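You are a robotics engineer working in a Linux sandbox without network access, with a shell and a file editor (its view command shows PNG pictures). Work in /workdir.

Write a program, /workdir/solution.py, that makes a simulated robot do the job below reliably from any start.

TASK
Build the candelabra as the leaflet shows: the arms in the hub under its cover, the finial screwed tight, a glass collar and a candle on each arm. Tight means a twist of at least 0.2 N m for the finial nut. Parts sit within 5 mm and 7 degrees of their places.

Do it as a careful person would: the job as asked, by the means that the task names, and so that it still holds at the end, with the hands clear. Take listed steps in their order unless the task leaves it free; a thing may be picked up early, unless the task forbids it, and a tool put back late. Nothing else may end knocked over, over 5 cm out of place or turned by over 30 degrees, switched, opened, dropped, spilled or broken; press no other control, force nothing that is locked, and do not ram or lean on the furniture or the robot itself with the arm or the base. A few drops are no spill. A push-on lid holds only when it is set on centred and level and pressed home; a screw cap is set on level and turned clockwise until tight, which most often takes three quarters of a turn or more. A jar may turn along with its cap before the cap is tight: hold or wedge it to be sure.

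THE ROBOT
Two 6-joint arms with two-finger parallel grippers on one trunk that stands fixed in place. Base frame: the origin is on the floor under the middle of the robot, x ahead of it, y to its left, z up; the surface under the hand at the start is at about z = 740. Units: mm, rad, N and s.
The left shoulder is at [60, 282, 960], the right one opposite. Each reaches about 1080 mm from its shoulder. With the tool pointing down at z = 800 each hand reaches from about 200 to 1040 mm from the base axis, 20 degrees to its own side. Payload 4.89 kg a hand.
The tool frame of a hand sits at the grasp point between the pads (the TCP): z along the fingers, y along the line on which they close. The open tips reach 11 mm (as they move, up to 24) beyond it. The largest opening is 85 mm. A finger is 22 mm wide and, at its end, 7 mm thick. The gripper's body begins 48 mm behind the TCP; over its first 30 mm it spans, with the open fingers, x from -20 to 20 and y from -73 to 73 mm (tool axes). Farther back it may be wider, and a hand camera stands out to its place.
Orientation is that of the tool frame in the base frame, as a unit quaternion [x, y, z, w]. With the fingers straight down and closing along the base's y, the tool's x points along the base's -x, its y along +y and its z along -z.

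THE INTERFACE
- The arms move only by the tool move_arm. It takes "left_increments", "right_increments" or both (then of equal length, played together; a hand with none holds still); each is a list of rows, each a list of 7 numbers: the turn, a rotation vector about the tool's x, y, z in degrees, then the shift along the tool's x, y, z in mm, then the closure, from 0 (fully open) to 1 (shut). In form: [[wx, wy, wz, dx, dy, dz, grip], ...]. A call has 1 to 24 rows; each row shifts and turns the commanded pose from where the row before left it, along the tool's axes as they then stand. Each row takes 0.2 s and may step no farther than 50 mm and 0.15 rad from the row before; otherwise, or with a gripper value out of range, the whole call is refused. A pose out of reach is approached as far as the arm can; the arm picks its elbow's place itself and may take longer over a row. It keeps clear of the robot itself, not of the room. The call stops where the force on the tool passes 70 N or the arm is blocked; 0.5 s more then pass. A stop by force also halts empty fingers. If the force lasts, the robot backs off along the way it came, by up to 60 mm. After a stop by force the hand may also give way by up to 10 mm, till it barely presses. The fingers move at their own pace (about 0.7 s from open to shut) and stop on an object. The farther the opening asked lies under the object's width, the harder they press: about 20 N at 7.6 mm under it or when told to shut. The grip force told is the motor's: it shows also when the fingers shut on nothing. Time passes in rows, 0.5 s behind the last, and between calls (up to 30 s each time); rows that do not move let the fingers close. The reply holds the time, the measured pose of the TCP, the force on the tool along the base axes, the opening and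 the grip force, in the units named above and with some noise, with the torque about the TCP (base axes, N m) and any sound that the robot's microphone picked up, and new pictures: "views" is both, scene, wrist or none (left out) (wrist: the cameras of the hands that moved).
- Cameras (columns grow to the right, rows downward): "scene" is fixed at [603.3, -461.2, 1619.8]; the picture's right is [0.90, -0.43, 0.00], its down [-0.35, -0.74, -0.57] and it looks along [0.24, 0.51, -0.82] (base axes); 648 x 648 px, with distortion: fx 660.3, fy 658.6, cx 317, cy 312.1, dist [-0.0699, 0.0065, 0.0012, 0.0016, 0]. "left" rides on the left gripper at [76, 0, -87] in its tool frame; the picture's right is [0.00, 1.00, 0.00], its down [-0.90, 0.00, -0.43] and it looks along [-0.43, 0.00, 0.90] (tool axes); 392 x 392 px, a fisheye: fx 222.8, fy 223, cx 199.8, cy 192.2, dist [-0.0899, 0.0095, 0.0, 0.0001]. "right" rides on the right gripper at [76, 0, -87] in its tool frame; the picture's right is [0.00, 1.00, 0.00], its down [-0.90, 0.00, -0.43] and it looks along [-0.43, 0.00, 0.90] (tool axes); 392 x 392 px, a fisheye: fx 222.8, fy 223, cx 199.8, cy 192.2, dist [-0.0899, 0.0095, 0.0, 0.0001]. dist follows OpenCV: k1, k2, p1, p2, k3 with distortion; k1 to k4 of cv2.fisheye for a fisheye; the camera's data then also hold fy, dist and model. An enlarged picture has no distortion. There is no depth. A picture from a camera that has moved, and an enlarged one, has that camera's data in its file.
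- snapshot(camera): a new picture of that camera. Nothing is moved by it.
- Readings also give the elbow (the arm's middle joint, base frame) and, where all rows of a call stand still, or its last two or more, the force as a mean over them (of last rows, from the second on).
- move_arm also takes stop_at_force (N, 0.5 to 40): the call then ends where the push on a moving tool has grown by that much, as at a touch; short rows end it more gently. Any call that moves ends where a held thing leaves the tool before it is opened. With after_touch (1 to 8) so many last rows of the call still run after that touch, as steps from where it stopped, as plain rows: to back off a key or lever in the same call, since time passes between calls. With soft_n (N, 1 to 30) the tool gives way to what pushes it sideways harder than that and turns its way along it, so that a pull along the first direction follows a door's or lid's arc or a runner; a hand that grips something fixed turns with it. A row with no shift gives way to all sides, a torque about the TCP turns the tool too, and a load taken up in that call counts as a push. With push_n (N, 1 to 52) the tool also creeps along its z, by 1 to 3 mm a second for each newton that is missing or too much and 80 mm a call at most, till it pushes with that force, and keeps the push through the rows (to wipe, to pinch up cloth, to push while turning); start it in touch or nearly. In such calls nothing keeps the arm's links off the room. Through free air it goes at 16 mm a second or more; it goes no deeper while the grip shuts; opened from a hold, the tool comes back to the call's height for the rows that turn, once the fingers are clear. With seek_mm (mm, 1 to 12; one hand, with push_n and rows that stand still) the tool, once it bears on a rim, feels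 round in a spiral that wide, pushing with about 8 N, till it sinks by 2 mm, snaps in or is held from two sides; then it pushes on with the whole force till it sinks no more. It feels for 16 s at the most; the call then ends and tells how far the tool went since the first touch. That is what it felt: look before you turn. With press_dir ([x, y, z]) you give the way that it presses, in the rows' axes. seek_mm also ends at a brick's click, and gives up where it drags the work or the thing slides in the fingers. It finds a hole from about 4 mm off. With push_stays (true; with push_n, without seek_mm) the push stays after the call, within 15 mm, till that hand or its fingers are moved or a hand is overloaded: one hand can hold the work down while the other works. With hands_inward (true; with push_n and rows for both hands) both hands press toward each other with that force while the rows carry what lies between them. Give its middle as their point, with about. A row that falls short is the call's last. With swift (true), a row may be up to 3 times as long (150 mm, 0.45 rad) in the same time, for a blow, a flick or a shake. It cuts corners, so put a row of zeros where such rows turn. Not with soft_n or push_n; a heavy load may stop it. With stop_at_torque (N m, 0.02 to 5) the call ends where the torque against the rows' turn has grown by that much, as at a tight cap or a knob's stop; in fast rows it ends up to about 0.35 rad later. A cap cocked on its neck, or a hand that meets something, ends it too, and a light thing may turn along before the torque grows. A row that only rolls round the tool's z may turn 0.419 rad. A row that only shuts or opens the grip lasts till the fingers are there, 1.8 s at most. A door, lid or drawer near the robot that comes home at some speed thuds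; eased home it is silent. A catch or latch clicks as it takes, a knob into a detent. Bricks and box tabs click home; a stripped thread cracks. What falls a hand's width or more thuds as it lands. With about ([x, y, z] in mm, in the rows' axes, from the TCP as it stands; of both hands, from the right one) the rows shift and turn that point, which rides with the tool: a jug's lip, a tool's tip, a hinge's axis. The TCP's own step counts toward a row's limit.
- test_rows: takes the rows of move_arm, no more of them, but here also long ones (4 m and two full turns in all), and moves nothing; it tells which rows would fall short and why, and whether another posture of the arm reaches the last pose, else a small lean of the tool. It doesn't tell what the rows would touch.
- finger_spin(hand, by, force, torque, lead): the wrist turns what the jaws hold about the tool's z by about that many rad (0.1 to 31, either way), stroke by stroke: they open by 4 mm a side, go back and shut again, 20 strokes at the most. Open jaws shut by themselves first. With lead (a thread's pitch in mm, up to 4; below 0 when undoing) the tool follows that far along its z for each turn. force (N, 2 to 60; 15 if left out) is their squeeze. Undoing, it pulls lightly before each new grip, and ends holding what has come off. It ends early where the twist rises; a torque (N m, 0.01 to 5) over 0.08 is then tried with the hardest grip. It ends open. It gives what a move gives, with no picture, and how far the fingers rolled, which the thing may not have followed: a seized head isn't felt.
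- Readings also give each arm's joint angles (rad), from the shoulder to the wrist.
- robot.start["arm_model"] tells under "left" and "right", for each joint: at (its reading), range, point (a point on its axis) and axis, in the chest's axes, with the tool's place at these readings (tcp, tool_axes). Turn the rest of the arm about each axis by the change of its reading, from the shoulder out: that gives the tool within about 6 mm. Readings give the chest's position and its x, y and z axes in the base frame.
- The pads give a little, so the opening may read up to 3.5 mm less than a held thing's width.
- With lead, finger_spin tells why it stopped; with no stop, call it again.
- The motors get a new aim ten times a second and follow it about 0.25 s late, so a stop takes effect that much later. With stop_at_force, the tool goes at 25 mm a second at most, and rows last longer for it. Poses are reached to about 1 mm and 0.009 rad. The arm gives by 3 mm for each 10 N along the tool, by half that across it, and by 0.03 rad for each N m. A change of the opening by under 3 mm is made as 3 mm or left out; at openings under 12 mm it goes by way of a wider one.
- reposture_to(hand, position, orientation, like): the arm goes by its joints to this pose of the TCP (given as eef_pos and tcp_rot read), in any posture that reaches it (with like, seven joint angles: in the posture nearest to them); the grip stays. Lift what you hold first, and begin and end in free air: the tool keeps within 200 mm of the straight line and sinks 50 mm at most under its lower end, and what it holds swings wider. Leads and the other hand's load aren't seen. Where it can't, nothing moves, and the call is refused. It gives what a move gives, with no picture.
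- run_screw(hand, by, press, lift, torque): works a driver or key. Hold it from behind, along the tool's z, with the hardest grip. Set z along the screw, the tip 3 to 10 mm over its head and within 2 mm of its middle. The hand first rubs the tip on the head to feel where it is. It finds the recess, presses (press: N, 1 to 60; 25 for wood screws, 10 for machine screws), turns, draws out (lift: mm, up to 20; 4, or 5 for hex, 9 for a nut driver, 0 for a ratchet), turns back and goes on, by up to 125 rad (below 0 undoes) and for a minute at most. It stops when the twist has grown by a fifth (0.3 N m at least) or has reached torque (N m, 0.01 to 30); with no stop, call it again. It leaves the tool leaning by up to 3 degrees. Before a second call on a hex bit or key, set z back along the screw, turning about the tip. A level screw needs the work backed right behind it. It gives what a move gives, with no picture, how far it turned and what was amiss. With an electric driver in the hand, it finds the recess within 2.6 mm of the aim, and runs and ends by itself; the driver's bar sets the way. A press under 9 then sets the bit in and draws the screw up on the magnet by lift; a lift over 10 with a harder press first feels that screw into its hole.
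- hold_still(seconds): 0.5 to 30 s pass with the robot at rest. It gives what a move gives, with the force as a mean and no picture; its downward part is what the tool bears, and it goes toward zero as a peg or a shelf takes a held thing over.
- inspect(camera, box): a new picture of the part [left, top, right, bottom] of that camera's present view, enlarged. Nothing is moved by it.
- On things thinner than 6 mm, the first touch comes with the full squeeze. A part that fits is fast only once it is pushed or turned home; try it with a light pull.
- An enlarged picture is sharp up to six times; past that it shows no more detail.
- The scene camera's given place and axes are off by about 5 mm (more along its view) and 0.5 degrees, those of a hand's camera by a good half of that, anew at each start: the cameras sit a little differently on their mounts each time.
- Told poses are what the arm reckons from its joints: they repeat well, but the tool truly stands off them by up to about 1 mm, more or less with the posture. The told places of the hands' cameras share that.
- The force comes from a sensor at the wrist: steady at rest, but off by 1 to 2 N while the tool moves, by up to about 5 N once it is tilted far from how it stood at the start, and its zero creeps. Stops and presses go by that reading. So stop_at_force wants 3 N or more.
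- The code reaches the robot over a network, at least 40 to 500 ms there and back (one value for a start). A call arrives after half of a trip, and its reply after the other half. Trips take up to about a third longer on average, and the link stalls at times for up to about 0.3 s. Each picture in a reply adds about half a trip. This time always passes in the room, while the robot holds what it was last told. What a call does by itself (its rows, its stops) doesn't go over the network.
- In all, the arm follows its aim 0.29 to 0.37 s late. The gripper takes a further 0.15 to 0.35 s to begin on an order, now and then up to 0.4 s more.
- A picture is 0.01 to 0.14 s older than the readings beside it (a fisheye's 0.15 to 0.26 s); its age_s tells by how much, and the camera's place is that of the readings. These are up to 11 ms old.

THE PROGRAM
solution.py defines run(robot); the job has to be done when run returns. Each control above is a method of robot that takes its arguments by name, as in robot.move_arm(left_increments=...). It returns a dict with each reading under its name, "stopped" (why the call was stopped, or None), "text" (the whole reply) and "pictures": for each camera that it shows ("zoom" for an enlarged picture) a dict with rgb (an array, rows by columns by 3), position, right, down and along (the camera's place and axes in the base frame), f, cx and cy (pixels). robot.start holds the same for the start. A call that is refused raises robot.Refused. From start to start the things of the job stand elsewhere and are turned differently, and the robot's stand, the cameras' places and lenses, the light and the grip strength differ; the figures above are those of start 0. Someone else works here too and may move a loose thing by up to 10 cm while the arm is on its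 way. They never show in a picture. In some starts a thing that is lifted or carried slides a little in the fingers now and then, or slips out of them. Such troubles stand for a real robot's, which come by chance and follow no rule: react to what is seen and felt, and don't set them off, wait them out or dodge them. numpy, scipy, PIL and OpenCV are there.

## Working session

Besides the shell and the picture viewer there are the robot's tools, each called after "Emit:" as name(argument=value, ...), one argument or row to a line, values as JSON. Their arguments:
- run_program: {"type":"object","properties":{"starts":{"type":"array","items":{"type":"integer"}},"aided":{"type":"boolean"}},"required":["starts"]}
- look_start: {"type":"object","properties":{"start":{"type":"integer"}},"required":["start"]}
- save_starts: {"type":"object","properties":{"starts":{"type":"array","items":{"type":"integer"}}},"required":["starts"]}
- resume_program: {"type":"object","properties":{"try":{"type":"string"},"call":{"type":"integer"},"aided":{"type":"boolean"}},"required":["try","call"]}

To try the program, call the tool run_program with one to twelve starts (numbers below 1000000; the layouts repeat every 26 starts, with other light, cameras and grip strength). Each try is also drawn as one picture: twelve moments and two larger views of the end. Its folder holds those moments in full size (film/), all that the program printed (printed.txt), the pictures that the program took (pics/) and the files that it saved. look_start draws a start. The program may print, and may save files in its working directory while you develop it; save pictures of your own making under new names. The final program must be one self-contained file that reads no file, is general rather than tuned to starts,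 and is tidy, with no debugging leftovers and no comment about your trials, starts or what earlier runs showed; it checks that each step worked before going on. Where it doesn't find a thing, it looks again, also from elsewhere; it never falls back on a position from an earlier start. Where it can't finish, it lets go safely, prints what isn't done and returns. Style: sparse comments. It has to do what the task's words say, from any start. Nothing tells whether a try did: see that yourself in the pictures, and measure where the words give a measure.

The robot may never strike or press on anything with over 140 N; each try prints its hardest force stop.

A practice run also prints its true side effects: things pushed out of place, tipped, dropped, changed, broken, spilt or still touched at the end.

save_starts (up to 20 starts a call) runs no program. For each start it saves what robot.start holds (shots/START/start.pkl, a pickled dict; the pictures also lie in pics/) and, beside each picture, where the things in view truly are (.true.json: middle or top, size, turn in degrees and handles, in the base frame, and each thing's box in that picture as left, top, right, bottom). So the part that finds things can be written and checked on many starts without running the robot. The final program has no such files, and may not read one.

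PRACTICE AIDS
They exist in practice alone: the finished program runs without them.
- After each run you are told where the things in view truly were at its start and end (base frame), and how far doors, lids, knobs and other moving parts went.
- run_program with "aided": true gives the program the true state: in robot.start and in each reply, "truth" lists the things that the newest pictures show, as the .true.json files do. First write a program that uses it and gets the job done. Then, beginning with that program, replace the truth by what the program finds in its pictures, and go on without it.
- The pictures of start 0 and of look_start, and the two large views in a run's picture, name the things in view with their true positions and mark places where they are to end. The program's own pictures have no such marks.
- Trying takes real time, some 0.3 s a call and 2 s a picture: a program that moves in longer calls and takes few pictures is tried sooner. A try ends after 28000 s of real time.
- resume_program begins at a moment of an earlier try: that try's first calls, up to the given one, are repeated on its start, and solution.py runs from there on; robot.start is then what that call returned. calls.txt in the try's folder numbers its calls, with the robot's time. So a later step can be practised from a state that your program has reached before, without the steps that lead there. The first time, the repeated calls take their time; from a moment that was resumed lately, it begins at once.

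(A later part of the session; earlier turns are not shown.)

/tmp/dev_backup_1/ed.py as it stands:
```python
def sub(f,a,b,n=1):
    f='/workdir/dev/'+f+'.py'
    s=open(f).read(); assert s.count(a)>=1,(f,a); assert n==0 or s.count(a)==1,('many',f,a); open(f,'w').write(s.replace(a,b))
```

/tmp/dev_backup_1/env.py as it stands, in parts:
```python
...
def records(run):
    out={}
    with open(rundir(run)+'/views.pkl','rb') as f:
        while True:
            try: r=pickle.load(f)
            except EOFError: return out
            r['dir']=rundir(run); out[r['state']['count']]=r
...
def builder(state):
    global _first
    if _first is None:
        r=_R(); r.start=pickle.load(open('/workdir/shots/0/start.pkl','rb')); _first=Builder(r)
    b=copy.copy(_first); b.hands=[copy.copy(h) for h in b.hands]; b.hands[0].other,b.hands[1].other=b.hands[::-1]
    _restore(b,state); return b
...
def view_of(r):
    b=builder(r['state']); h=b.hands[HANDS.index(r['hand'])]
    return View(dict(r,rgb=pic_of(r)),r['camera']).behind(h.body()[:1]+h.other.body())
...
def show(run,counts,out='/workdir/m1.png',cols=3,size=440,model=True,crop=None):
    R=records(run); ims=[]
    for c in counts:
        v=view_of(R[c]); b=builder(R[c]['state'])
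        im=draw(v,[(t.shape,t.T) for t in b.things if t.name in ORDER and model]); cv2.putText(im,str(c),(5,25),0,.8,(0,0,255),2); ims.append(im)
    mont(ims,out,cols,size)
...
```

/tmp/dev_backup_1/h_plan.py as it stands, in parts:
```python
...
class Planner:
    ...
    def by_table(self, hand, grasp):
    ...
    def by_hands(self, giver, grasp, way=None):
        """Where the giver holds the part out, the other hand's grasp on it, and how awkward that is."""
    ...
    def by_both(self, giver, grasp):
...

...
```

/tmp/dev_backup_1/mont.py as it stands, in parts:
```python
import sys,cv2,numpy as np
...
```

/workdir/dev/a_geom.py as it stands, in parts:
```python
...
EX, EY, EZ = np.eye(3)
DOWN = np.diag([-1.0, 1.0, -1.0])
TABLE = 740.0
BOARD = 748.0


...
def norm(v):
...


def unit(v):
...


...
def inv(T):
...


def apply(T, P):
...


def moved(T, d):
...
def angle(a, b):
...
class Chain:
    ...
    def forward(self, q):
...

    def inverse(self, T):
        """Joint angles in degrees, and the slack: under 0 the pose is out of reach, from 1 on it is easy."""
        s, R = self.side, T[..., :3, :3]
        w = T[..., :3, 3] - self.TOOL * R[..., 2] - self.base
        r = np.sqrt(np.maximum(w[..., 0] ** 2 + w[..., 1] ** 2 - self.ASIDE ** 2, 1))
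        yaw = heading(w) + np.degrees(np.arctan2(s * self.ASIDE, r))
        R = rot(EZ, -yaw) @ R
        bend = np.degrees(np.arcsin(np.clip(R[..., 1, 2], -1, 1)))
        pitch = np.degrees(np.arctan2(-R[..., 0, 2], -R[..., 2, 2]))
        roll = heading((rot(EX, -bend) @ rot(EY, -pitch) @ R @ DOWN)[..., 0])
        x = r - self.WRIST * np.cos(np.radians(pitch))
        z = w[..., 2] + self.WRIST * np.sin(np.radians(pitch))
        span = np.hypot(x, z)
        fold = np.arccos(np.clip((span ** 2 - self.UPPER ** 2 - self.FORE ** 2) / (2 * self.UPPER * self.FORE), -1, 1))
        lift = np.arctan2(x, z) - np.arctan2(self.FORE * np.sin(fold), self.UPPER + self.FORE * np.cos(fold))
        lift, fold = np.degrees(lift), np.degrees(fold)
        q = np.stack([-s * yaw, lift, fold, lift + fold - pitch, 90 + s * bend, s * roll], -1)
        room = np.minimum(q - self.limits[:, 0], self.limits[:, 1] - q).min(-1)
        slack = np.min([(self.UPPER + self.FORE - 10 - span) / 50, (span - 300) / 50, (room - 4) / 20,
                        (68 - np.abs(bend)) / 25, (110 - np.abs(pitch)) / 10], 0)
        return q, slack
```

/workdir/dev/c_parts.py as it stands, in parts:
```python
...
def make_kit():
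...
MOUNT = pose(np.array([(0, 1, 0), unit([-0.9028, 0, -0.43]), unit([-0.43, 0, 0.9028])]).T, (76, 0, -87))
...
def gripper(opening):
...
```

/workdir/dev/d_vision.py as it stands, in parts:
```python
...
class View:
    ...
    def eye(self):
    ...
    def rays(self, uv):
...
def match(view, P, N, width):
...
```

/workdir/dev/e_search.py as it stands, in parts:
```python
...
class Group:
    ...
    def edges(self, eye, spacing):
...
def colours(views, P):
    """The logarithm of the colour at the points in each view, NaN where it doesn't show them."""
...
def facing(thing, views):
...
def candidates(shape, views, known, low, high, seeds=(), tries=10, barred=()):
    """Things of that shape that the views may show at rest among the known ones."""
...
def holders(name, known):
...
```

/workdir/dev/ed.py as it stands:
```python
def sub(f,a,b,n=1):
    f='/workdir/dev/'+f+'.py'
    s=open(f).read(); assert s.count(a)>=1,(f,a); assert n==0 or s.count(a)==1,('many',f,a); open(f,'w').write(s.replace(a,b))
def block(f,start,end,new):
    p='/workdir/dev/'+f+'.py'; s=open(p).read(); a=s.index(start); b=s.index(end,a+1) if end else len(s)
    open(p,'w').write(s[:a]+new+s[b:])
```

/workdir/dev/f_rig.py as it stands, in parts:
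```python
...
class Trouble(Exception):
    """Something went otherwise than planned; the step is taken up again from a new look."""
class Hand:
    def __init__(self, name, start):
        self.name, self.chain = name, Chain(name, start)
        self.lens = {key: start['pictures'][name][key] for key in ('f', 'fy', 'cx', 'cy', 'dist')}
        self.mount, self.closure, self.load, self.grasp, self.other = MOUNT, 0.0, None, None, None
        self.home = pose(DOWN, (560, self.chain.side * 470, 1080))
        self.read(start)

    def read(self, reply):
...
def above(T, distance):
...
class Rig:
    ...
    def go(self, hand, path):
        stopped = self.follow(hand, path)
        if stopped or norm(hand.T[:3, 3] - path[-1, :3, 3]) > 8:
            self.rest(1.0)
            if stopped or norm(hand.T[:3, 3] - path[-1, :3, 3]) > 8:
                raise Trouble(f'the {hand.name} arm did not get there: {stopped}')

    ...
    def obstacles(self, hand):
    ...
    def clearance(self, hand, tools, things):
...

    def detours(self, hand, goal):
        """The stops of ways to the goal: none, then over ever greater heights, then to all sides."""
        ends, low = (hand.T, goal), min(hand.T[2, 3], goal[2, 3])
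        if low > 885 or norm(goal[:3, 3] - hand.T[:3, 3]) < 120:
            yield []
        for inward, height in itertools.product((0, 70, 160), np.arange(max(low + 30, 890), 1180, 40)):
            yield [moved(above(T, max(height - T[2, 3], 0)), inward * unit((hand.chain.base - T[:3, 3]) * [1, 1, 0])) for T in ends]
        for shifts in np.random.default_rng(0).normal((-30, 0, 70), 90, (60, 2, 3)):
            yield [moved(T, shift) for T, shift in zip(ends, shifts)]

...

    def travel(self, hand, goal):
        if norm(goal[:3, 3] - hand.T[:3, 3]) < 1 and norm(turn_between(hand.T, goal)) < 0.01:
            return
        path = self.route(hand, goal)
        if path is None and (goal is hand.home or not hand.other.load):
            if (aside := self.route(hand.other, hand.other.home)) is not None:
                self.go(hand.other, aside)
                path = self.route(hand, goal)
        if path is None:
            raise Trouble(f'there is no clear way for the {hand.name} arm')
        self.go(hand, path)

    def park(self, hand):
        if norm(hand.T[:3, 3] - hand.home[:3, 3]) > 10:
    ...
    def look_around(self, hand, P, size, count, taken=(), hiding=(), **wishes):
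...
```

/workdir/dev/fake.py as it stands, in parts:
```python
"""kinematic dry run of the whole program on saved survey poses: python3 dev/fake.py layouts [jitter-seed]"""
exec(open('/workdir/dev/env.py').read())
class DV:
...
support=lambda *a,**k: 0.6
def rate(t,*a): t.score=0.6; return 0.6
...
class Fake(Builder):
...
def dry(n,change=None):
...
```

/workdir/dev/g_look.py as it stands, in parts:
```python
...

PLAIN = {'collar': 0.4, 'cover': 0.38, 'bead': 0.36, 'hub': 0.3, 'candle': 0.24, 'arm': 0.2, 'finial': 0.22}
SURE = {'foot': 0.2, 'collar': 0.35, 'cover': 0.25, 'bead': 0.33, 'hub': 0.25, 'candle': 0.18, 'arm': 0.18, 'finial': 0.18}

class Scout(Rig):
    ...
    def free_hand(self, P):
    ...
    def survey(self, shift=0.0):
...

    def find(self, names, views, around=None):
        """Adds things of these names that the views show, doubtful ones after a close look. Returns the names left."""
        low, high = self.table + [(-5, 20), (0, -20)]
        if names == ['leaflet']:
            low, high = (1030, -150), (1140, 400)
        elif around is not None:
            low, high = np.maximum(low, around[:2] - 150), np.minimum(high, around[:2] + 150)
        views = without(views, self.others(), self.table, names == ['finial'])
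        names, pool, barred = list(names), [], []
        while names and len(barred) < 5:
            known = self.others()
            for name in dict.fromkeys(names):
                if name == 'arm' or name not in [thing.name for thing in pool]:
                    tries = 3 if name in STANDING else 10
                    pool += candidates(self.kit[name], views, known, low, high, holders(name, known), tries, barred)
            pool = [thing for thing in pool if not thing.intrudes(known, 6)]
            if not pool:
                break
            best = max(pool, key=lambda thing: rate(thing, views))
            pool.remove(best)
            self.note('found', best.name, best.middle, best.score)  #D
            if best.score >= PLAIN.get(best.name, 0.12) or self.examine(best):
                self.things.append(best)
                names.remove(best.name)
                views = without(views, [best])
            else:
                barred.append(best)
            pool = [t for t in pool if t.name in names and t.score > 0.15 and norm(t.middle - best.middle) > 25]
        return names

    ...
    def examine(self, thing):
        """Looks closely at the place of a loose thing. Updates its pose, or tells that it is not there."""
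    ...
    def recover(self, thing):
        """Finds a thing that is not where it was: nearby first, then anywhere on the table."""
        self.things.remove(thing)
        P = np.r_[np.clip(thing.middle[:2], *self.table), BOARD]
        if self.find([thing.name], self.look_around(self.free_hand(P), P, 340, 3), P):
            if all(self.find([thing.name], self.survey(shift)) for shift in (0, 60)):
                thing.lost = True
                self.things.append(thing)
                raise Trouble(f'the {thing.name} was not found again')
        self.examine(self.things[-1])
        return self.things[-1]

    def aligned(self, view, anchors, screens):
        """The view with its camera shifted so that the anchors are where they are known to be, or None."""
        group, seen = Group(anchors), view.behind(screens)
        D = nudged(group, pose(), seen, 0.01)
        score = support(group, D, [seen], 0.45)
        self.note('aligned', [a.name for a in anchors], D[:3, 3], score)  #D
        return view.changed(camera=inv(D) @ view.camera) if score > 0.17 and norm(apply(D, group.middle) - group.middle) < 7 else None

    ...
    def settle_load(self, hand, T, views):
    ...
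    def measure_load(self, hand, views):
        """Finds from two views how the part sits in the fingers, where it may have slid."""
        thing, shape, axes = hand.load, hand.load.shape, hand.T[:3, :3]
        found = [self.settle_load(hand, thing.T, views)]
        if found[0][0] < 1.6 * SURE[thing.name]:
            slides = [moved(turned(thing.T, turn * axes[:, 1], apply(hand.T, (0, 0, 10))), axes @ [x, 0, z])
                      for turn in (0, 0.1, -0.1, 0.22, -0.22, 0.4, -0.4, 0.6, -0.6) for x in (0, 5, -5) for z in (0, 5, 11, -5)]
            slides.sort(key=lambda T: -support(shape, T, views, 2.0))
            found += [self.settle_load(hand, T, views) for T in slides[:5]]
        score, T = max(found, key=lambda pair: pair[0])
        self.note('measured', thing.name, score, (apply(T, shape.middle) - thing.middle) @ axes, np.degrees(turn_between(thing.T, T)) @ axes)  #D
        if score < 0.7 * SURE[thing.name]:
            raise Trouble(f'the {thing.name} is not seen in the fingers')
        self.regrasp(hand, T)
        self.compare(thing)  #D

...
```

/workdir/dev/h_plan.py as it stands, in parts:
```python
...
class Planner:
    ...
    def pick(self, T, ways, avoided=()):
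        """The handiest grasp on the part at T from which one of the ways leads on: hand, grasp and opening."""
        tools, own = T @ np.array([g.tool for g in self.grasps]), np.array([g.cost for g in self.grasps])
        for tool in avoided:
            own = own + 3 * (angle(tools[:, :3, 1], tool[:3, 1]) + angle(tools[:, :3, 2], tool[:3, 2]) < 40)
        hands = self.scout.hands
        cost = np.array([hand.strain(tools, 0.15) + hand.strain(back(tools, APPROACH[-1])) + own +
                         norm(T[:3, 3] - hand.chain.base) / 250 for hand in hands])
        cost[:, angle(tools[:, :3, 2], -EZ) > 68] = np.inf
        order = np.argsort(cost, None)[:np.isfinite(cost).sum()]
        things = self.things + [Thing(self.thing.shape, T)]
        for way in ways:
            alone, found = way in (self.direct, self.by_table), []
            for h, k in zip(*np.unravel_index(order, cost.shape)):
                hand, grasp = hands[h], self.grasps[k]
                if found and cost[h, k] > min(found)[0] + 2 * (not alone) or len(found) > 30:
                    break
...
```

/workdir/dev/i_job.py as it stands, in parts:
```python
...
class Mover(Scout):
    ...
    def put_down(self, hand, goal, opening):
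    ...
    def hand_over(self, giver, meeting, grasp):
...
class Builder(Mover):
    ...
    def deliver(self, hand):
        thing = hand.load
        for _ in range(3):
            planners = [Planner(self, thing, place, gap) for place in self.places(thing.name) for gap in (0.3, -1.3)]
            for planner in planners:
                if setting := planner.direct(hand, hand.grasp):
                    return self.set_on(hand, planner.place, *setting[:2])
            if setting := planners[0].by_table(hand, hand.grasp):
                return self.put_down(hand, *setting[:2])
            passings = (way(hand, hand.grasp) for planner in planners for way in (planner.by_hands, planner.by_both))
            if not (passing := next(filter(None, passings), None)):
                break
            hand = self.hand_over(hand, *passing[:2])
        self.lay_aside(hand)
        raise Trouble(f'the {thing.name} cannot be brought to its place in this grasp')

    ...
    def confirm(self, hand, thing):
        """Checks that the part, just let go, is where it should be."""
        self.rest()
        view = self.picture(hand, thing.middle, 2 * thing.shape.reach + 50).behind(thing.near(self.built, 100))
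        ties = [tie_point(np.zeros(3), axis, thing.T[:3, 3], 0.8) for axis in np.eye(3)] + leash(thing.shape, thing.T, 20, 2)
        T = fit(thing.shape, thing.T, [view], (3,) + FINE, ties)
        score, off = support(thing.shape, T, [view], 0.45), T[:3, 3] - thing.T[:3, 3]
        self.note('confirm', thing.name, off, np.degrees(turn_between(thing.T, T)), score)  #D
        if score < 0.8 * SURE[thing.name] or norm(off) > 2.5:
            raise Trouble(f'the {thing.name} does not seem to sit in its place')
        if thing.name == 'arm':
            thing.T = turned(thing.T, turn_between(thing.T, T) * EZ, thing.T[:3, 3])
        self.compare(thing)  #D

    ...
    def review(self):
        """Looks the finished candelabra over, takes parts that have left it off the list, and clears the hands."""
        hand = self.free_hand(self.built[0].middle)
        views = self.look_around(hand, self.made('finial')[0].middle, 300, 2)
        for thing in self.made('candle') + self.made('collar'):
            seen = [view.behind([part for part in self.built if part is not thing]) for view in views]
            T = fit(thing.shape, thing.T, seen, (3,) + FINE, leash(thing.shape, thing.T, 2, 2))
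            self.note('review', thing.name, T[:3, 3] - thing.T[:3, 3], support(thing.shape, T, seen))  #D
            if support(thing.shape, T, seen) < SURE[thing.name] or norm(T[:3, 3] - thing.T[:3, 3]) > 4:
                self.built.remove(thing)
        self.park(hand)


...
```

```bash
cd /workdir/runs/020_start2; cut -c1-170 log.txt | grep -v "CHECKPOINT\|recheck\|gripped" | awk '$1>=95 && $1<=142'; cd ../021_start1;  cut -c1-200 log.txt | grep -v "CHECKPOINT\|recheck\|gripped\|aligned" | awk '$1>=415' | grep -v "tracked\| load " | head -64
```

```text
  97   228s bore 134.22 2.06 33.11
  97   228s examined bead (([642.01 343.74 764.50], 134.21, 0.48))
  97   228s    truth bead at [642.01 343.74 764.50] err [0.01 0.74 0.50] tilt 134.21 135 yaw 86.85 89.00
  97   230s take bead left (51, 0.00, (11, 135)) 77 1.40 135.00
 105   240s hand over left [742.65 283.66 881.60] (51, 0.00, (11, 330))
 111   251s measured bead 0.39 [-1.26 1.26 1.21] [-2.65 -3.22 2.52]
 111   251s    truth bead at [719.65 280.61 878.07] err [0.65 0.61 -1.93] tilt 98.22 95 yaw 93.45 98.00
 117   261s set on bead right [685.20 130.26 779.39] 69 30.07
 120   268s load bead False 0.33 0.48 [-0.42 0.34 -0.32]
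 125   276s tracked foot True [-0.35 -0.69 -0.11] [-0.00 0.01 0.00] 0.35
 125   276s aligned (foot) [0.55 0.76 -0.09] 0.28
 125   276s aligned (foot) [-0.09 -0.17 -0.08] 0.42
 125   277s tracked foot True [0.01 -0.02 0.02] [0.00 0.01 -0.00] 0.41
 125   277s aligned (foot) [-0.00 0.02 -0.02] 0.28
 125   277s aligned (foot) [-0.02 0.01 0.02] 0.42
 126   278s measured bead 0.44 [1.98 0.61 -3.28] [-0.63 -4.82 0.34]
 126   278s    truth bead at [684.38 126.97 996.58] err [0.38 -2.03 0.58] tilt 5.04 4 yaw 74.89 73.00
 131   285s tracked foot True [0.22 0.16 -0.07] [-0.00 0.01 0.00] 0.34
 131   285s aligned (foot) [1.88 -1.09 2.91] 0.19
 131   285s aligned (foot) [-0.18 -0.32 -0.20] 0.38
 131   285s tracked foot True [0.02 -0.04 0.06] [-0.00 0.01 -0.00] 0.36
 131   285s aligned (foot) [-0.44 0.38 -0.81] 0.18
 131   285s aligned (foot) [-0.03 0.01 0.02] 0.38
 131   286s measured bead 0.30 [-1.66 0.18 2.72] [-0.29 7.63 0.16]
 131   286s    truth bead at [685.28 131.96 928.38] err [-0.72 0.96 -1.62] tilt 7.49 1 yaw 74.80 73.00
 133   289s lowered 108.77 [-0.50 0.10 -1.60] [-0.03 -0.06 -0.06]
 135   295s lowered -0.24 [-1.50 0.10 1.60] [-0.09 -0.03 -0.05]
 139   299s confirm bead [0.12 0.07 0.47] [0.63 0.40 -0.01] 0.58
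 139   299s    truth bead at [685.08 129.69 802.31] err [-0.92 -0.31 -0.69] tilt 0.03 0 yaw 75.00 73.00
 418   998s confirm collar [-0.62 0.18 -0.83] [-0.11 -0.28 -0.01] 0.51
 418   998s    truth collar at [638.62 -16.86 874.68] err [1.62 0.14 0.68] tilt 1.91 1 yaw 16.21 -101.00
 425  1005s examined candle (([677.63 475.91 749.07], 89.31, 0.09), ([660.86 439.34 748.80], 92.83, 0.12), ([675.17 428.29 770.46], 106.40, 0.10))
 428  1009s examined candle (([660.82 422.97 748.30], 90.26, 0.10), ([661.55 478.29 746.71], 89.70, 0.09), ([660.56 465.87 745.35], 87.07, 0.05))
 437  1018s found candle [789.89 499.60 793.92] 0.12
 443  1025s examined candle (([813.53 507.94 792.52], 8.42, 0.17), ([828.31 512.39 742.87], 90.17, 0.00), ([744.25 511.16 765.17], 101.95, 0.08))
 446  1029s examined candle (([827.48 511.03 744.23], 91.14, 0.00), ([750.91 514.01 742.83], 99.20, 0.13), ([814.98 508.14 790.34], 5.56, 0.11))
 446  1029s found candle [796.40 447.50 792.00] 0.11
 452  1036s examined candle (([796.93 480.45 753.42], 97.10, 0.08), ([796.62 496.69 769.95], 73.62, 0.07), ([819.68 489.95 759.83], 108.26, 0.08))
 452  1037s found candle [710.01 480.71 753.17] 0.09
 458  1044s examined candle (([714.85 515.98 765.47], 114.54, 0.13), ([739.22 501.25 764.24], 95.26, 0.05), ([712.32 478.51 747.89], 87.77, 0.05))
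 461  1048s examined candle (([680.38 475.94 746.03], 91.49, 0.11), ([715.27 515.97 764.44], 113.19, 0.10), ([733.31 515.07 757.63], 84.05, 0.08))
 461  1049s found candle [822.12 497.99 756.08] 0.08
 467  1056s examined candle (([814.75 510.75 752.80], 78.98, 0.10), ([850.83 510.29 753.28], 98.91, 0.10), ([837.63 509.90 755.61], 91.86, 0.11))
 470  1060s examined candle (([787.76 512.82 745.62], 89.78, 0.21), ([837.85 527.89 763.78], 100.93, 0.07), ([838.09 511.72 750.48], 100.81, 0.14))
 470  1060s    truth candle at [787.76 512.82 745.62] err [-105.24 600.82 -49.38] tilt 89.78 6 yaw -90.24 -87.00
 476  1066s examined candle (([806.22 510.28 792.31], 3.46, 0.20), ([758.46 511.21 782.09], 7.82, 0.15), ([794.75 511.17 787.61], 4.90, 0.14))
 479  1070s examined candle (([809.48 510.25 792.59], 7.04, 0.12), ([740.49 514.58 752.95], 89.94, 0.15), ([754.43 512.94 749.24], 89.91, 0.13))
 487  1095s examined candle (([894.39 -159.97 795.79], 0.00, 0.37), ([894.41 -159.94 795.79], 0.00, 0.37), ([894.39 -159.97 795.79], 0.00, 0.37))
 487  1095s    truth candle at [894.41 -159.94 795.79] err [0.41 0.06 0.79] tilt 0.00 0 yaw 0.01 -90.00
 487  1095s take candle right (18, 0.00, (12, 345)) 44 15.00 15.00
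 495  1103s set on candle right [785.47 73.70 869.28] 36 13.28
 504  1114s measured candle 0.35 [1.54 0.78 0.64] [0.41 0.30 -0.11]
 504  1114s    truth candle at [786.81 74.06 944.43] err [-1.19 0.06 0.43] tilt 2.15 2 yaw -28.31 -119.00
 506  1119s lowered 0.59 [-0.10 0.00 1.90] [0.00 -0.03 -0.01]
 510  1122s confirm candle [0.32 -0.18 0.21] [-1.01 0.86 0.06] 0.32
 510  1122s    truth candle at [786.17 72.55 916.38] err [-0.83 -0.45 -0.62] tilt 2.21 2 yaw -28.60 -119.00
 518  1130s examined candle (([893.83 -235.13 795.44], 0.01, 0.40), ([893.83 -235.13 795.44], 0.01, 0.40), ([893.86 -235.10 795.44], 0.01, 0.40))
 518  1130s    truth candle at [893.83 -235.13 795.44] err [-0.17 -0.13 0.44] tilt 0.01 0 yaw -89.94 -90.00
 518  1130s take candle right (18, 0.14, (12, 0)) 44 0.01 0.00
 526  1139s set on candle right [634.66 155.62 869.66] 36 2.44
 535  1151s measured candle 0.43 [-0.87 -0.06 0.33] [-0.19 -0.14 0.00]
 535  1151s    truth candle at [633.89 157.69 944.97] err [0.89 -0.31 -0.03] tilt 2.16 2 yaw -58.21 -59.00
 537  1158s lowered 0.38 [0.20 0.80 2.50] [-0.02 0.02 -0.01]
 541  1161s confirm candle [-0.25 -0.20 0.16] [0.50 -0.18 0.01] 0.20
 541  1161s    truth candle at [633.45 156.44 916.69] err [1.45 -0.56 -0.31] tilt 2.12 2 yaw -58.51 -59.00
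 549  1170s examined candle (([798.50 509.75 792.72], 4.48, 0.17), ([803.32 528.32 787.35], 3.19, 0.15), ([826.36 499.78 752.30], 92.70, 0.16))
 552  1176s examined candle (([800.39 509.78 791.73], 5.54, 0.13), ([787.54 511.94 742.79], 89.82, 0.09), ([833.28 512.25 749.30], 93.89, 0.08))
 561  1186s found candle [895.06 -71.89 798.77] 0.25
 569  1197s examined candle (([893.87 -87.79 796.08], 5.22, 0.39), ([893.85 -87.82 796.07], 5.22, 0.39), ([887.71 -67.01 784.95], 8.38, 0.14))
 569  1197s    truth candle at [893.87 -87.79 796.08] err [-0.13 0.21 1.08] tilt 5.22 5 yaw -0.14 -87.00
 569  1197s take candle right (18, 0.00, (12, 345)) 44 14.71 15.00
 578  1208s set on candle right [638.69 -16.72 869.88] 36 14.15
 586  1220s measured candle 0.42 [-0.36 0.84 -0.21] [0.90 -0.50 -0.23]
 586  1220s    truth candle at [637.20 -20.74 1010.07] err [0.20 -0.74 1.07] tilt 0.44 1 yaw -13.74 -101.00
 591  1226s measured candle 0.50 [0.66 0.12 0.11] [0.24 -0.81 -0.06]
 591  1226s    truth candle at [636.12 -18.27 945.42] err [0.12 -0.27 0.42] tilt 1.54 2 yaw -13.70 -101.00
 593  1231s lowered 0.45 [0.70 0.40 1.30] [-0.01 0.07 -0.02]
 597  1234s confirm candle [0.43 0.29 0.18] [0.30 1.14 0.03] 0.30
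 597  1234s    truth candle at [636.82 -17.81 917.10] err [-1.18 0.19 0.10] tilt 1.95 1 yaw -13.38 -100.00
 605  1242s review candle [0.10 -1.11 0.83] 0.30
 605  1242s review candle [-2.72 -0.52 0.67] 0.40
 605  1242s review candle [0.41 0.19 0.55] 0.39
 605  1242s review collar [0.56 -1.55 -0.52] 0.40
 605  1242s review collar [-1.57 -0.51 -0.69] 0.42
 605  1242s review collar [-1.49 -2.41 -0.54] 0.41
```

```bash
cd /workdir; cat runs/019_start2/log.txt runs/020_start2/log.txt runs/021_start1/log.txt | grep aligned | python3 -c "
import sys,re,numpy as np
for l in sys.stdin:
    m=re.match(r'\s*(\d+).*aligned \((.*)\) \[(.*)\] (.*)',l); v=np.array(m[3].split(),float)
    if np.linalg.norm(v)>1.0 or float(m[4])<0.25: print(m[1],m[2],v,m[4],end=' | ')
"; cat runs/019_start2/log.txt runs/020_start2/log.txt runs/021_start1/log.txt | grep -c aligned
python3 - <<'E'
exec(open('/workdir/dev/env.py').read())
kit=make_kit(); sh=kit['candle']
def pale(thing,views):
    d=[]
    for view in views:
        P,N,w,o,_=view.edges(thing.shape,thing.T)
        if len(P)>5:
            c=colours([view],P+3.5*N)[0]-colours([view],P-3.5*N)[0]
            d.append((c[:,0]+c[:,1])/2-c[:,2])
    d=np.concatenate(d) if d else np.zeros(1)
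    return np.nanmedian(d)
for run in ('019_start2','021'):
    R=records(run); ks=sorted(R)
    V=[view_of(R[k]) for k in ks if k<34 and k not in(3,4,18,19)]
    b=builder(R[ks[20]]['state'])
    print(run,[round(pale(t,facing(t,V)),2) for t in b.things if t.name=='candle'],[(t.name,round(pale(t,facing(t,V)),2)) for t in b.things if t.name in('hub','arm')])
R=records('021')
for ks in ([422,425],[440,443,446],[464,467,470],[473,476],[484,487],[515,518],[566,569],[546,549]):
    ks=[k for k in R if ks[0]-1<=k<=ks[-1]]
    V=[view_of(R[k]) for k in ks]; b=builder(R[ks[0]]['state'])
    A=sum(np.eye(3)-np.outer(r,r) for r in [unit(v.rays(v.size/2)) for v in V]); P=np.linalg.solve(A,sum((np.eye(3)-np.outer(r,r))@v.eye for v,r in [(v,unit(v.rays(v.size/2))) for v in V]))
    known=[t for t in b.things if t.name!='candle']
    pool=candidates(sh,V,known,P[:2]-45,P[:2]+45,holders('candle',known),6)
    print(ks,P,[(round(rate(t,V),2),round(pale(t,V),2)) for t in pool])
E
```

```text
536 arm [-0.51 -0.96 -0.99] 0.36 | 131 foot [ 1.88 -1.09  2.91] 0.19 | 131 foot [-0.44  0.38 -0.81] 0.18 | 64
019_start2 [np.float64(0.16), np.float64(0.15), np.float64(0.12)] [('hub', np.float64(0.09)), ('arm', np.float64(0.19)), ('arm', np.float64(0.05)), ('arm', np.float64(0.07))]
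021 [] []
[422, 425] [662.19 470.32 784.07] [(np.float64(0.13), np.float64(0.01)), (np.float64(0.12), np.float64(0.01)), (np.float64(0.09), np.float64(-0.0)), (np.float64(0.1), np.float64(-0.01)), (np.float64(0.09), np.float64(0.01))]
[440, 443, 446] [789.1  485.32 776.67] [(np.float64(0.13), np.float64(0.01)), (np.float64(0.13), np.float64(0.01)), (np.float64(0.08), np.float64(-0.01)), (np.float64(0.06), np.float64(-0.0)), (np.float64(0.09), np.float64(0.0)), (np.float64(0.08), np.float64(0.0))]
[464, 467, 470] [833.81 481.09 743.68] [(np.float64(0.08), np.float64(-0.01)), (np.float64(0.08), np.float64(0.01)), (np.float64(0.13), np.float64(0.02)), (np.float64(0.06), np.float64(-0.01)), (np.float64(0.13), np.float64(0.02)), (np.float64(0.14), np.float64(0.04))]
[473, 476] [793.76 495.87 736.37] [(np.float64(0.15), np.float64(0.03)), (np.float64(0.11), np.float64(0.0)), (np.float64(0.16), np.float64(0.0)), (np.float64(0.09), np.float64(0.0)), (np.float64(0.15), np.float64(0.0)), (np.float64(0.18), np.float64(0.01))]
[484, 487] [ 896.07 -164.41  780.17] [(np.float64(0.29), np.float64(0.08)), (np.float64(0.35), np.float64(0.04)), (np.float64(0.34), np.float64(0.05)), (np.float64(0.35), np.float64(0.04)), (np.float64(0.2), np.float64(0.0)), (np.float64(0.12), np.float64(-0.0))]
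[515, 518] [ 883.88 -234.92  776.2 ] [(np.float64(0.09), np.float64(-0.0)), (np.float64(0.38), np.float64(0.14)), (np.float64(0.38), np.float64(0.14)), (np.float64(0.21), np.float64(0.05)), (np.float64(0.16), np.float64(0.02)), (np.float64(0.09), np.float64(-0.04))]
[566, 569] [900.87 -85.8  788.21] [(np.float64(0.4), np.float64(0.06)), (np.float64(0.09), np.float64(-0.02)), (np.float64(0.4), np.float64(0.06)), (np.float64(0.13), np.float64(0.03)), (np.float64(0.1), np.float64(-0.02)), (np.float64(0.1), np.float64(0.0))]
[546, 549] [771.68 513.36 735.37] [(np.float64(0.17), np.float64(0.02)), (np.float64(0.07), np.float64(0.02)), (np.float64(0.19), np.float64(-0.0)), (np.float64(0.07), np.float64(-0.0)), (np.float64(0.16), np.float64(0.0)), (np.float64(0.08), np.float64(0.0))]
```

```bash
cd /workdir; python3 - <<'E'
exec(open('/workdir/dev/env.py').read())
kit=make_kit(); sh=kit['candle']
def pale(thing,views):
    d=[]
    for view in views:
        P,N,w,o,_=view.edges(thing.shape,thing.T)
        if o.sum()>5:
            P,N=P[o],N[o]
            c=colours([view],P+6*N)[0]-colours([view],P-6*N)[0]
            d.append(c[:,1]-c[:,2])
    d=np.concatenate(d) if d else np.zeros(1)
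    return np.nanpercentile(d,[25,50,75]).round(2).tolist()
for run in ('019_start2','021'):
    R=records(run); ks=sorted(R)
    V=[view_of(R[k]) for k in ks if k<34 and k not in(3,4,18,19)]
    b=builder(R[ks[30]]['state'])
    print(run,[pale(t,facing(t,V)) for t in b.things if t.name=='candle'],[(t.name,pale(t,facing(t,V))) for t in b.things if t.name in('hub','arm')])
R=records('021')
for ks in ([440,443,446],[473,476],[484,487],[515,518],[566,569],[546,549]):
    ks=[k for k in R if ks[0]-1<=k<=ks[-1]]
    V=[view_of(R[k]) for k in ks]; b=builder(R[ks[0]]['state'])
    A=sum(np.eye(3)-np.outer(r,r) for r in [unit(v.rays(v.size/2)) for v in V]); P=np.linalg.solve(A,sum((np.eye(3)-np.outer(r,r))@v.eye for v,r in [(v,unit(v.rays(v.size/2))) for v in V]))
    known=[t for t in b.things if t.name!='candle']
    pool=candidates(sh,V,known,P[:2]-45,P[:2]+45,holders('candle',known),6)
    print(ks,[(round(float(rate(t,V)),2),pale(t,V)) for t in pool if rate(t,V)>.12])
show('021',[473,476,484,487,515,518],cols=3,size=330,model=False)
E
```

```text
019_start2 [[0.07, 0.16, 0.28], [0.08, 0.15, 0.28], [0.04, 0.13, 0.24]] [('hub', [-0.01, 0.07, 0.17]), ('arm', [0.03, 0.14, 0.19]), ('arm', [-0.05, 0.06, 0.18]), ('arm', [0.0, 0.07, 0.14])]
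021 [[-0.05, 0.02, 0.11], [0.04, 0.1, 0.2], [0.05, 0.11, 0.2]] [('hub', [-0.1, 0.08, 0.27]), ('arm', [-0.06, 0.08, 0.15]), ('arm', [-0.0, 0.08, 0.13]), ('arm', [0.05, 0.13, 0.19])]
[440, 443, 446] [(0.13, [-0.01, 0.03, 0.12]), (0.13, [-0.01, 0.05, 0.13])]
[473, 476] [(0.15, [-0.02, 0.01, 0.11]), (0.16, [-0.03, 0.01, 0.09]), (0.15, [-0.01, 0.01, 0.08]), (0.18, [-0.02, 0.01, 0.09])]
[484, 487] [(0.29, [-0.02, 0.05, 0.21]), (0.35, [-0.0, 0.05, 0.11]), (0.34, [-0.05, 0.03, 0.11]), (0.35, [-0.0, 0.05, 0.13]), (0.2, [-0.05, -0.0, 0.03])]
[515, 518] [(0.38, [0.06, 0.12, 0.33]), (0.38, [0.06, 0.12, 0.33]), (0.21, [-0.0, 0.06, 0.35]), (0.16, [-0.03, 0.02, 0.13])]
[566, 569] [(0.4, [0.01, 0.06, 0.19]), (0.4, [0.01, 0.06, 0.2]), (0.13, [-0.02, 0.02, 0.17])]
[546, 549] [(0.17, [-0.02, 0.01, 0.11]), (0.19, [-0.05, -0.01, 0.03]), (0.16, [-0.01, 0.01, 0.07])]
```

View /workdir/m1.png

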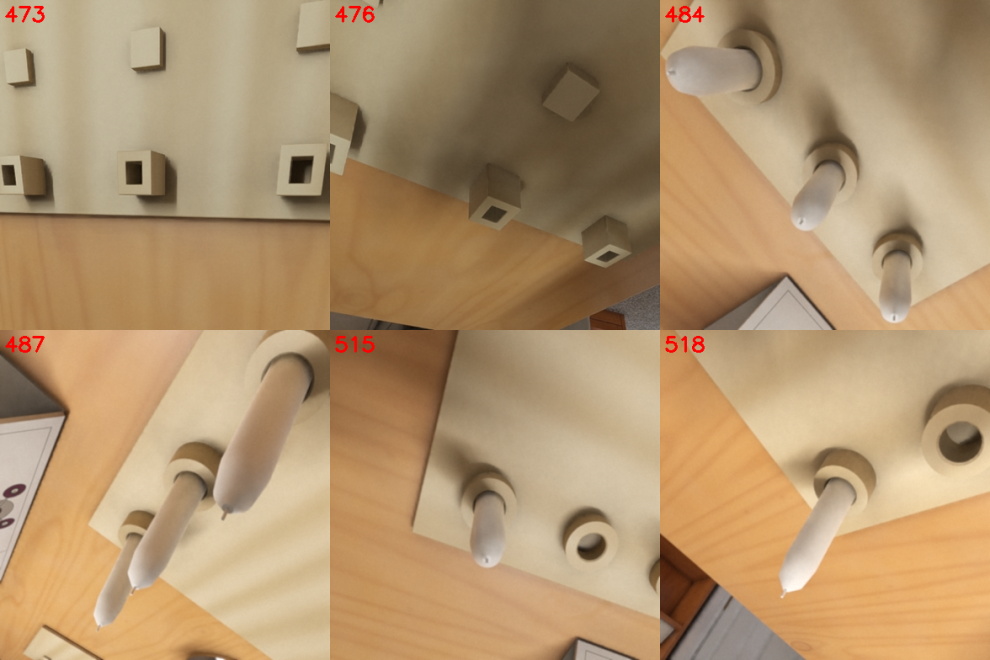

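```bash
cd /workdir; grep -h recheck runs/019_start2/log.txt runs/02*/log.txt | awk '{print $NF}' | tr '\n' ' '; cat > /tmp/e1.py <<'E'
exec(open('/workdir/dev/ed.py').read())
sub('a_geom',"""        slack = np.min([(self.UPPER + self.FORE - 10 - span) / 50, (span - 300) / 50, (room - 4) / 20,
""","""        ahead = self.base[0] + x * np.cos(np.radians(yaw)) + np.minimum(s * self.ASIDE * np.sin(np.radians(yaw)), 0)
        slack = np.min([(self.UPPER + self.FORE - 10 - span) / 50, (span - 300) / 50, (room - 4) / 20, (ahead - TRUNK) / 50,
""")
sub('a_geom',"""TABLE = 740.0
BOARD = 748.0
""","""TABLE, BOARD, TALLEST, TRUNK = 740.0, 748.0, 850.0, 235.0
""")
block('f_rig',"    def detours(","    def travel(",'''    def detours(self, hand, goal, wary):
        """The stops of ways to the goal: none, then over ever greater heights, then to all sides."""
        ends, low = (hand.T, goal), min(hand.T[2, 3], goal[2, 3])
        if not hand.stalls:
            yield []
        for inward, height in itertools.product((0, 70, 160), np.arange(max(low + 30, 890) + 50 * hand.stalls, 1180, 40)):
            yield [moved(above(T, max(height - T[2, 3], 0)), inward * unit((hand.chain.base - T[:3, 3]) * [1, 1, 0])) for T in ends]
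        for shifts in () if wary else np.random.default_rng(hand.stalls).normal((-30, 0, 70), 90, (60, 2, 3)):
            yield [moved(T, shift) for T, shift in zip(ends, shifts)]

    def route(self, hand, goal):
        """Tool poses of a clear way to the goal, if it can be over the height of all loose things; or None."""
        things, ends, skin = self.obstacles(hand), np.array([hand.T, goal]), gripper(round(hand.opening)).skin[::5]
        if hand.load:
            skin = np.r_[skin, apply(inv(hand.grasp.tool), hand.load.shape.skin[::5])]
        gaps, lows = np.maximum(self.clearance(hand, ends, things) - 1, -2), apply(ends, skin)[..., 2].min(1)
        for wary in (True, False):
            for stops in self.detours(hand, goal, wary):
                q, slack = hand.chain.inverse(np.array([hand.T, *stops, goal]))
                if slack[1:].min() < 0:
                    continue
                tools = hand.chain.tour(q, 0.3)
                away = tools[:, None, :3, 3] - ends[:, :3, 3]
                floor = np.minimum((lows - 12 + 0.7 * norm(away[..., :2])).min(1), TALLEST)
                if wary and (apply(tools, skin)[..., 2].min(1) < floor).any():
                    continue
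                if (self.clearance(hand, tools, things) >= np.minimum((gaps + 0.12 * wary * norm(away)).min(1), 15)).all():
                    return hand.chain.tour(q, 0.45 if hand.load and hand.load.name == 'foot' else 0.75 if hand.load else 1.0)
        return None

''')
sub('a_geom',"""    def inverse(self, T):""","""    def tour(self, stops, pace):
        \"\"\"Tool poses along straight lines in the joints from stop to stop, each a share of the longest row from the last.\"\"\"
        q = np.concatenate([np.linspace(a, b, 40) for a, b in zip(stops, stops[1:])])
        tools = self.forward(q)[0]
        steps = inv(tools[:-1]) @ tools[1:]
        effort = np.maximum(norm(steps[:, :3, 3]) / 44, Rotation.from_matrix(steps[:, :3, :3]).magnitude() / 0.135)
        effort = np.r_[0, np.cumsum(effort + 1e-6)]
        marks = np.linspace(0, effort[-1], int(np.ceil(effort[-1] / pace)) + 1)[1:]
        return self.forward(np.stack([np.interp(marks, effort, joint) for joint in q.T], -1))[0]

    def inverse(self, T):""")
sub('f_rig',"self.mount, self.closure, self.load, self.grasp, self.other = MOUNT, 0.0, None, None, None","self.mount, self.closure, self.stalls = MOUNT, 0.0, 0\n        self.load = self.grasp = self.other = None")
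sub('f_rig',"""            raise Trouble(f'there is no clear way for the {hand.name} arm')
        self.go(hand, path)
""","""            raise Trouble(f'there is no clear way for the {hand.name} arm')
        self.go(hand, path)
        hand.stalls = 0
""")
sub('f_rig',"""                raise Trouble(f'the {hand.name} arm did not get there""","""                hand.stalls += 1
                raise Trouble(f'the {hand.name} arm did not get there""")
# finding
sub('g_look',"PLAIN = {'collar': 0.4, 'cover': 0.38, 'bead': 0.36, 'hub': 0.3, 'candle': 0.24, 'arm': 0.2, 'finial': 0.22}","PLAIN = {'collar': 0.4, 'cover': 0.38, 'bead': 0.36, 'hub': 0.3, 'candle': 0.38, 'arm': 0.3, 'finial': 0.3}")
sub('g_look',"'candle': 0.18, 'arm': 0.18","'candle': 0.24, 'arm': 0.18")
sub('g_look',"def find(self, names, views, around=None):","def find(self, names, views, around=None, doubt=False):")
sub('g_look',"""            best = max(pool, key=lambda thing: rate(thing, views))
""","""            for thing in pool:
                housed = thing.name == 'candle' and any(norm(T[:3, 3] - thing.T[:3, 3]) < 8 for T in holders('candle', known))
                thing.score = rate(thing, views) * (1.7 if housed else 1)
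            best = max(pool, key=lambda thing: thing.score)
""")
sub('g_look',"if best.score >= PLAIN.get(best.name, 0.12) or self.examine(best):","if not doubt and best.score >= PLAIN.get(best.name, 0.12) or self.examine(best):")
sub('g_look',"""        if self.find([thing.name], self.look_around(self.free_hand(P), P, 340, 3), P):
            if all(self.find([thing.name], self.survey(shift)) for shift in (0, 60)):
""","""        if self.find([thing.name], self.look_around(self.free_hand(P), P, 340, 3), P, doubt=True):
            if all(self.find([thing.name], self.survey(shift), doubt=True) for shift in (0, 60)):
""")
sub('g_look',"        self.examine(self.things[-1])\n","")
sub('g_look',"if score > 0.17 and norm(apply(D, group.middle) - group.middle) < 7 else None","if score > 0.2 and norm(apply(D, group.middle) - group.middle) < 2.5 else None")
sub('g_look',"""        found = [self.settle_load(hand, thing.T, views)]
        if found[0][0] < 1.6 * SURE[thing.name]:
""","""        score, T = self.settle_load(hand, thing.T, views)
        if score < 1.6 * SURE[thing.name]:
""")
sub('g_look',"""            slides.sort(key=lambda T: -support(shape, T, views, 2.0))
            found += [self.settle_load(hand, T, views) for T in slides[:5]]
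        score, T = max(found, key=lambda pair: pair[0])
""","""            slides.sort(key=lambda slid: -support(shape, slid, views, 2.0))
            best = max((self.settle_load(hand, slid, views) for slid in slides[:5]), key=lambda pair: pair[0])
            if best[0] > 1.2 * score:
                score, T = best
""")
sub('i_job',"if score < 0.8 * SURE[thing.name] or norm(off) > 2.5:","if score < 0.65 * SURE[thing.name] or norm(off) > 2.5:")
sub('i_job',"if support(thing.shape, T, seen) < SURE[thing.name] or","if support(thing.shape, T, seen) < 0.7 * SURE[thing.name] or")
sub('h_plan',"cost[:, angle(tools[:, :3, 2], -EZ) > 68] = np.inf","cost[:, angle(tools[:, :3, 2], -EZ) > (50 if self.gap > 1 else 68)] = np.inf")
sub('i_job',"""            if setting := planners[0].by_table(hand, hand.grasp):
                return self.put_down(hand, *setting[:2])
            passings = (way(hand, hand.grasp) for planner in planners for way in (planner.by_hands, planner.by_both))
            if not (passing := next(filter(None, passings), None)):
                break
            hand = self.hand_over(hand, *passing[:2])
""","""            for planner in planners:
                if setting := planner.by_table(hand, hand.grasp):
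                    return self.put_down(hand, *setting[:2])
                if passing := planner.by_hands(hand, hand.grasp) or planner.by_both(hand, hand.grasp):
                    break
            else:
                break
            hand = self.hand_over(hand, *passing[:2])
""")
E
python3 /tmp/e1.py && time python3 dev/fake.py 0,1,2,3,4,5,6 > /tmp/f1.txt & sleep 3; cd /workdir; python3 dev/fake.py 7,8,9,10,11,12 > /tmp/f2.txt; wait; cat /tmp/f1.txt /tmp/f2.txt
```

```text
0.51 0.42 0.60 0.35 0.33 0.29 0.55 0.41 0.45 0.41 0.64 0.73 0.68 0.66 0.62 0.58 0.51 0.42 0.50 0.50 0.62 0.32 0.31 0.29 0.55 0.41 0.51 0.58 0.65 0.38 0.39 0.35 0.51 0.06 0.46 0.65 0.63 0.68 0.33 0.34 0.40 0 ok 14 28s calls 370 pics 127 sim 662 foot:l PUT_DOWN bead:l hub:l arm:l arm:l HAND_OVER arm:l HAND_OVER cover:r finial:r HAND_OVER collar:l collar:r collar:r candle:r candle:r candle:r
1 ok 14 23s calls 371 pics 133 sim 654 foot:l PUT_DOWN bead:l hub:l arm:l arm:l arm:l HAND_OVER cover:r finial:r HAND_OVER collar:r collar:r collar:r candle:l candle:r candle:r
Trying again, as there is no clear way for the left arm.
Trying again, as there is no clear way for the left arm.
2 ok 14 63s calls 420 pics 135 sim 756 foot:l PUT_DOWN bead:l HAND_OVER hub:l arm:l arm:l HAND_OVER arm:l HAND_OVER cover:r finial:r PUT_DOWN finial:l collar:l collar:r collar:r candle:r !!there is no clear way for the left arm !!there is no clear way for the left arm PUT_DOWN candle:l candle:r candle:r
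3 ok 14 27s calls 376 pics 127 sim 687 foot:l PUT_DOWN bead:l hub:l arm:l arm:l HAND_OVER arm:l HAND_OVER cover:l finial:r HAND_OVER collar:l collar:l collar:r candle:r candle:r candle:r
4 ok 14 34s calls 398 pics 141 sim 717 foot:l PUT_DOWN bead:l hub:l arm:l HAND_OVER arm:l HAND_OVER arm:l HAND_OVER cover:r finial:r HAND_OVER collar:l collar:r collar:r candle:r candle:r candle:r
Trying again, as there is no clear way for the left arm.
Trying again, as there is no clear way for the left arm.
5 ok 14 60s calls 421 pics 134 sim 779 foot:r PUT_DOWN bead:l HAND_OVER hub:l arm:l HAND_OVER arm:l HAND_OVER arm:l HAND_OVER cover:r finial:r HAND_OVER collar:r collar:r collar:r candle:r candle:r !!there is no clear way for the left arm !!there is no clear way for the left arm PUT_DOWN candle:l candle:r
6 ok 14 33s calls 361 pics 124 sim 672 foot:l PUT_DOWN bead:l hub:l arm:l arm:l arm:l cover:l finial:r PUT_DOWN finial:l collar:l collar:r collar:r candle:l candle:r candle:l
7 ok 14 25s calls 342 pics 123 sim 589 foot:l PUT_DOWN bead:l hub:l arm:l arm:l arm:l cover:r finial:r HAND_OVER collar:r collar:r collar:r candle:r candle:r candle:r
Trying again, as there is no clear way for the left arm.
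Trying again, as there is no clear way for the left arm.
Trying again, as there is no clear way for the left arm.
Trying again, as there is no clear way for the left arm.
8 HALT 4 23s calls 164 pics 61 sim 315 foot:l PUT_DOWN bead:l hub:l arm:l arm:l HAND_OVER !!there is no clear way for the left arm !!there is no clear way for the left arm PUT_DOWN arm:r !!there is no clear way for the left arm !!there is no clear way for the left arm
9 ok 14 43s calls 375 pics 130 sim 687 foot:l PUT_DOWN bead:l hub:l arm:l arm:l arm:l HAND_OVER cover:r finial:r PUT_DOWN finial:l collar:l collar:r collar:r candle:l candle:r candle:r
10 ok 14 46s calls 352 pics 119 sim 617 foot:l PUT_DOWN bead:l hub:l arm:l arm:l arm:l HAND_OVER cover:r finial:r HAND_OVER collar:r collar:r collar:r candle:r candle:r candle:r
11 ok 14 42s calls 361 pics 128 sim 650 foot:l PUT_DOWN bead:l hub:l arm:l arm:l arm:l cover:r finial:r PUT_DOWN finial:l collar:l collar:r collar:r candle:r candle:r candle:r
Trying again, as there is no clear way for the left arm.
12 ok 14 38s calls 385 pics 136 sim 707 foot:l PUT_DOWN bead:l hub:l arm:l arm:l HAND_OVER !!there is no clear way for the left arm arm:l HAND_OVER cover:r finial:r HAND_OVER collar:r collar:r collar:r candle:r candle:r candle:r
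real	4m31.211s
user	4m16.757s
sys	0m2.956s
```

```bash
cd /workdir; cat > /tmp/d1.py <<'E'
__name__='x'
exec(open('/workdir/dev/fake.py').read())
import traceback
def halt(self,t):
    print([f.name for f in traceback.extract_tb(t.__traceback__)])
    h,goal=self.lastroute
    print(h.name,h.T[:3,3],h.T[:3,2],h.chain.inverse(h.T)); print(goal[:3,3],goal[:3,2],h.chain.inverse(goal)); print(h.other.T[:3,3],h.other.T[:3,2],h.other.load, self.clearance(h,np.array([h.T,goal]),self.obstacles(h)))
    print(h.chain.forward(h.chain.inverse(goal)[0])[1])
    raise SystemExit
Fake.halt=halt
_t=Fake.travel
def travel(self,h,g): self.lastroute=(h,g); _t(self,h,g)
Fake.travel=travel
for n in map(int,sys.argv[1].split(',')): dry(n)
E
python3 /tmp/d1.py 8,5 & python3 /tmp/d1.py 12,2 > /tmp/o2; wait; cat /tmp/o2
```

```text
Trying again, as there is no clear way for the left arm.
['persist', 'add_part', 'deliver', 'set_on', 'line_up_helped', 'travel', 'travel']
left [ 560.  470. 1080.] [-0.  0. -1.] (array([-21.3 ,  -0.4 ,  99.66,  99.26,  90.  , -21.3 ]), np.float64(2.719999999999999))
[533.95  19.86 997.8 ] [ 0.84  0.31 -0.44] (array([ 46.09,  27.49, 111.8 , 179.02, 145.25,  44.67]), np.float64(0.5100064718150304))
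[666.99  71.55 978.14] [ 0. -0. -1.] <x.Thing object at 0x7f1cb12b9010> [25. 25.]
[[ 196.15  278.69 1337.12]
 [ 373.47   94.51 1039.97]
 [ 276.22    0.88 1039.97]
 [ 329.56  -54.53 1103.89]]
8 HALT 4 11s calls 128 pics 47 sim 239 foot:l PUT_DOWN bead:l hub:l arm:l arm:l HAND_OVER !!there is no clear way for the left arm
Trying again, as there is no clear way for the left arm.
['persist', 'add_part', 'deliver', 'set_on', 'line_up_helped', 'travel', 'travel']
left [ 560.  470. 1080.] [ 0. -0. -1.] (array([-21.3 ,  -0.4 ,  99.65,  99.25,  90.  , -21.3 ]), np.float64(2.719999999999999))
[526.26 -69.57 931.25] [ 0.59  0.75 -0.31] (array([  53.81,   46.48,   71.46,   78.38,  156.61, -135.42]), np.float64(0.055505627640519604))
[ 634.27    1.33 1036.37] [ 0.02 -0.03 -1.  ] <x.Thing object at 0x7f1cb1279e50> [25. 25.]
[[ 242.07  171.3  1252.68]
 [ 446.57 -108.18 1069.  ]
 [ 337.62 -187.9  1069.  ]
 [ 383.14 -250.11 1005.3 ]]
5 HALT 12 42s calls 365 pics 119 sim 680 foot:r PUT_DOWN bead:l HAND_OVER hub:l arm:l HAND_OVER arm:l HAND_OVER arm:l HAND_OVER cover:r finial:r HAND_OVER collar:r collar:r collar:r candle:r candle:r !!there is no clear way for the left arm
Trying again, as there is no clear way for the left arm.
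['persist', 'add_part', 'deliver', 'set_on', 'line_up_helped', 'travel', 'travel']
left [ 560.  470. 1080.] [-0. -0. -1.] (array([-21.27,  -0.39,  99.63,  99.23,  90.  , -21.27]), np.float64(2.72))
[533.95  39.86 997.8 ] [ 0.84  0.31 -0.44] (array([ 44.55,  26.23, 114.48, 182.09, 144.25,  42.64]), np.float64(0.5501245425258173))
[666.99  91.55 978.14] [-0. -0. -1.] <x.Thing object at 0x7f635b248e90> [25. 25.]
[[ 193.85  288.45 1341.15]
 [ 370.78  114.31 1037.78]
 [ 276.08   18.1  1037.78]
 [ 329.56  -34.53 1103.89]]
12 HALT 4 12s calls 128 pics 47 sim 241 foot:l PUT_DOWN bead:l hub:l arm:l arm:l HAND_OVER !!there is no clear way for the left arm
Trying again, as there is no clear way for the left arm.
['persist', 'add_part', 'deliver', 'set_on', 'line_up_helped', 'travel', 'travel']
left [ 560.  470. 1080.] [ 0. -0. -1.] (array([-21.28,  -0.39,  99.64,  99.25,  90.  , -21.28]), np.float64(2.7199999999999993))
[522.21 166.46 948.24] [ 0.94  0.14 -0.31] (array([ 29.45,  33.42, 135.77, 237.04, 125.75, -79.21]), np.float64(0.1814615686290267))
[684.66 230.87 972.05] [ 0.18  0.15 -0.97] <x.Thing object at 0x7f635b285e50> [25. 25.]
[[ 263.84  305.01 1314.72]
 [ 327.84  268.87  929.68]
 [ 261.46  151.32  929.68]
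 [ 294.3   132.78 1022.3 ]]
2 HALT 11 48s calls 338 pics 111 sim 605 foot:l PUT_DOWN bead:l HAND_OVER hub:l arm:l arm:l HAND_OVER arm:l HAND_OVER cover:r finial:r PUT_DOWN finial:l collar:l collar:r collar:r candle:r !!there is no clear way for the left arm
```

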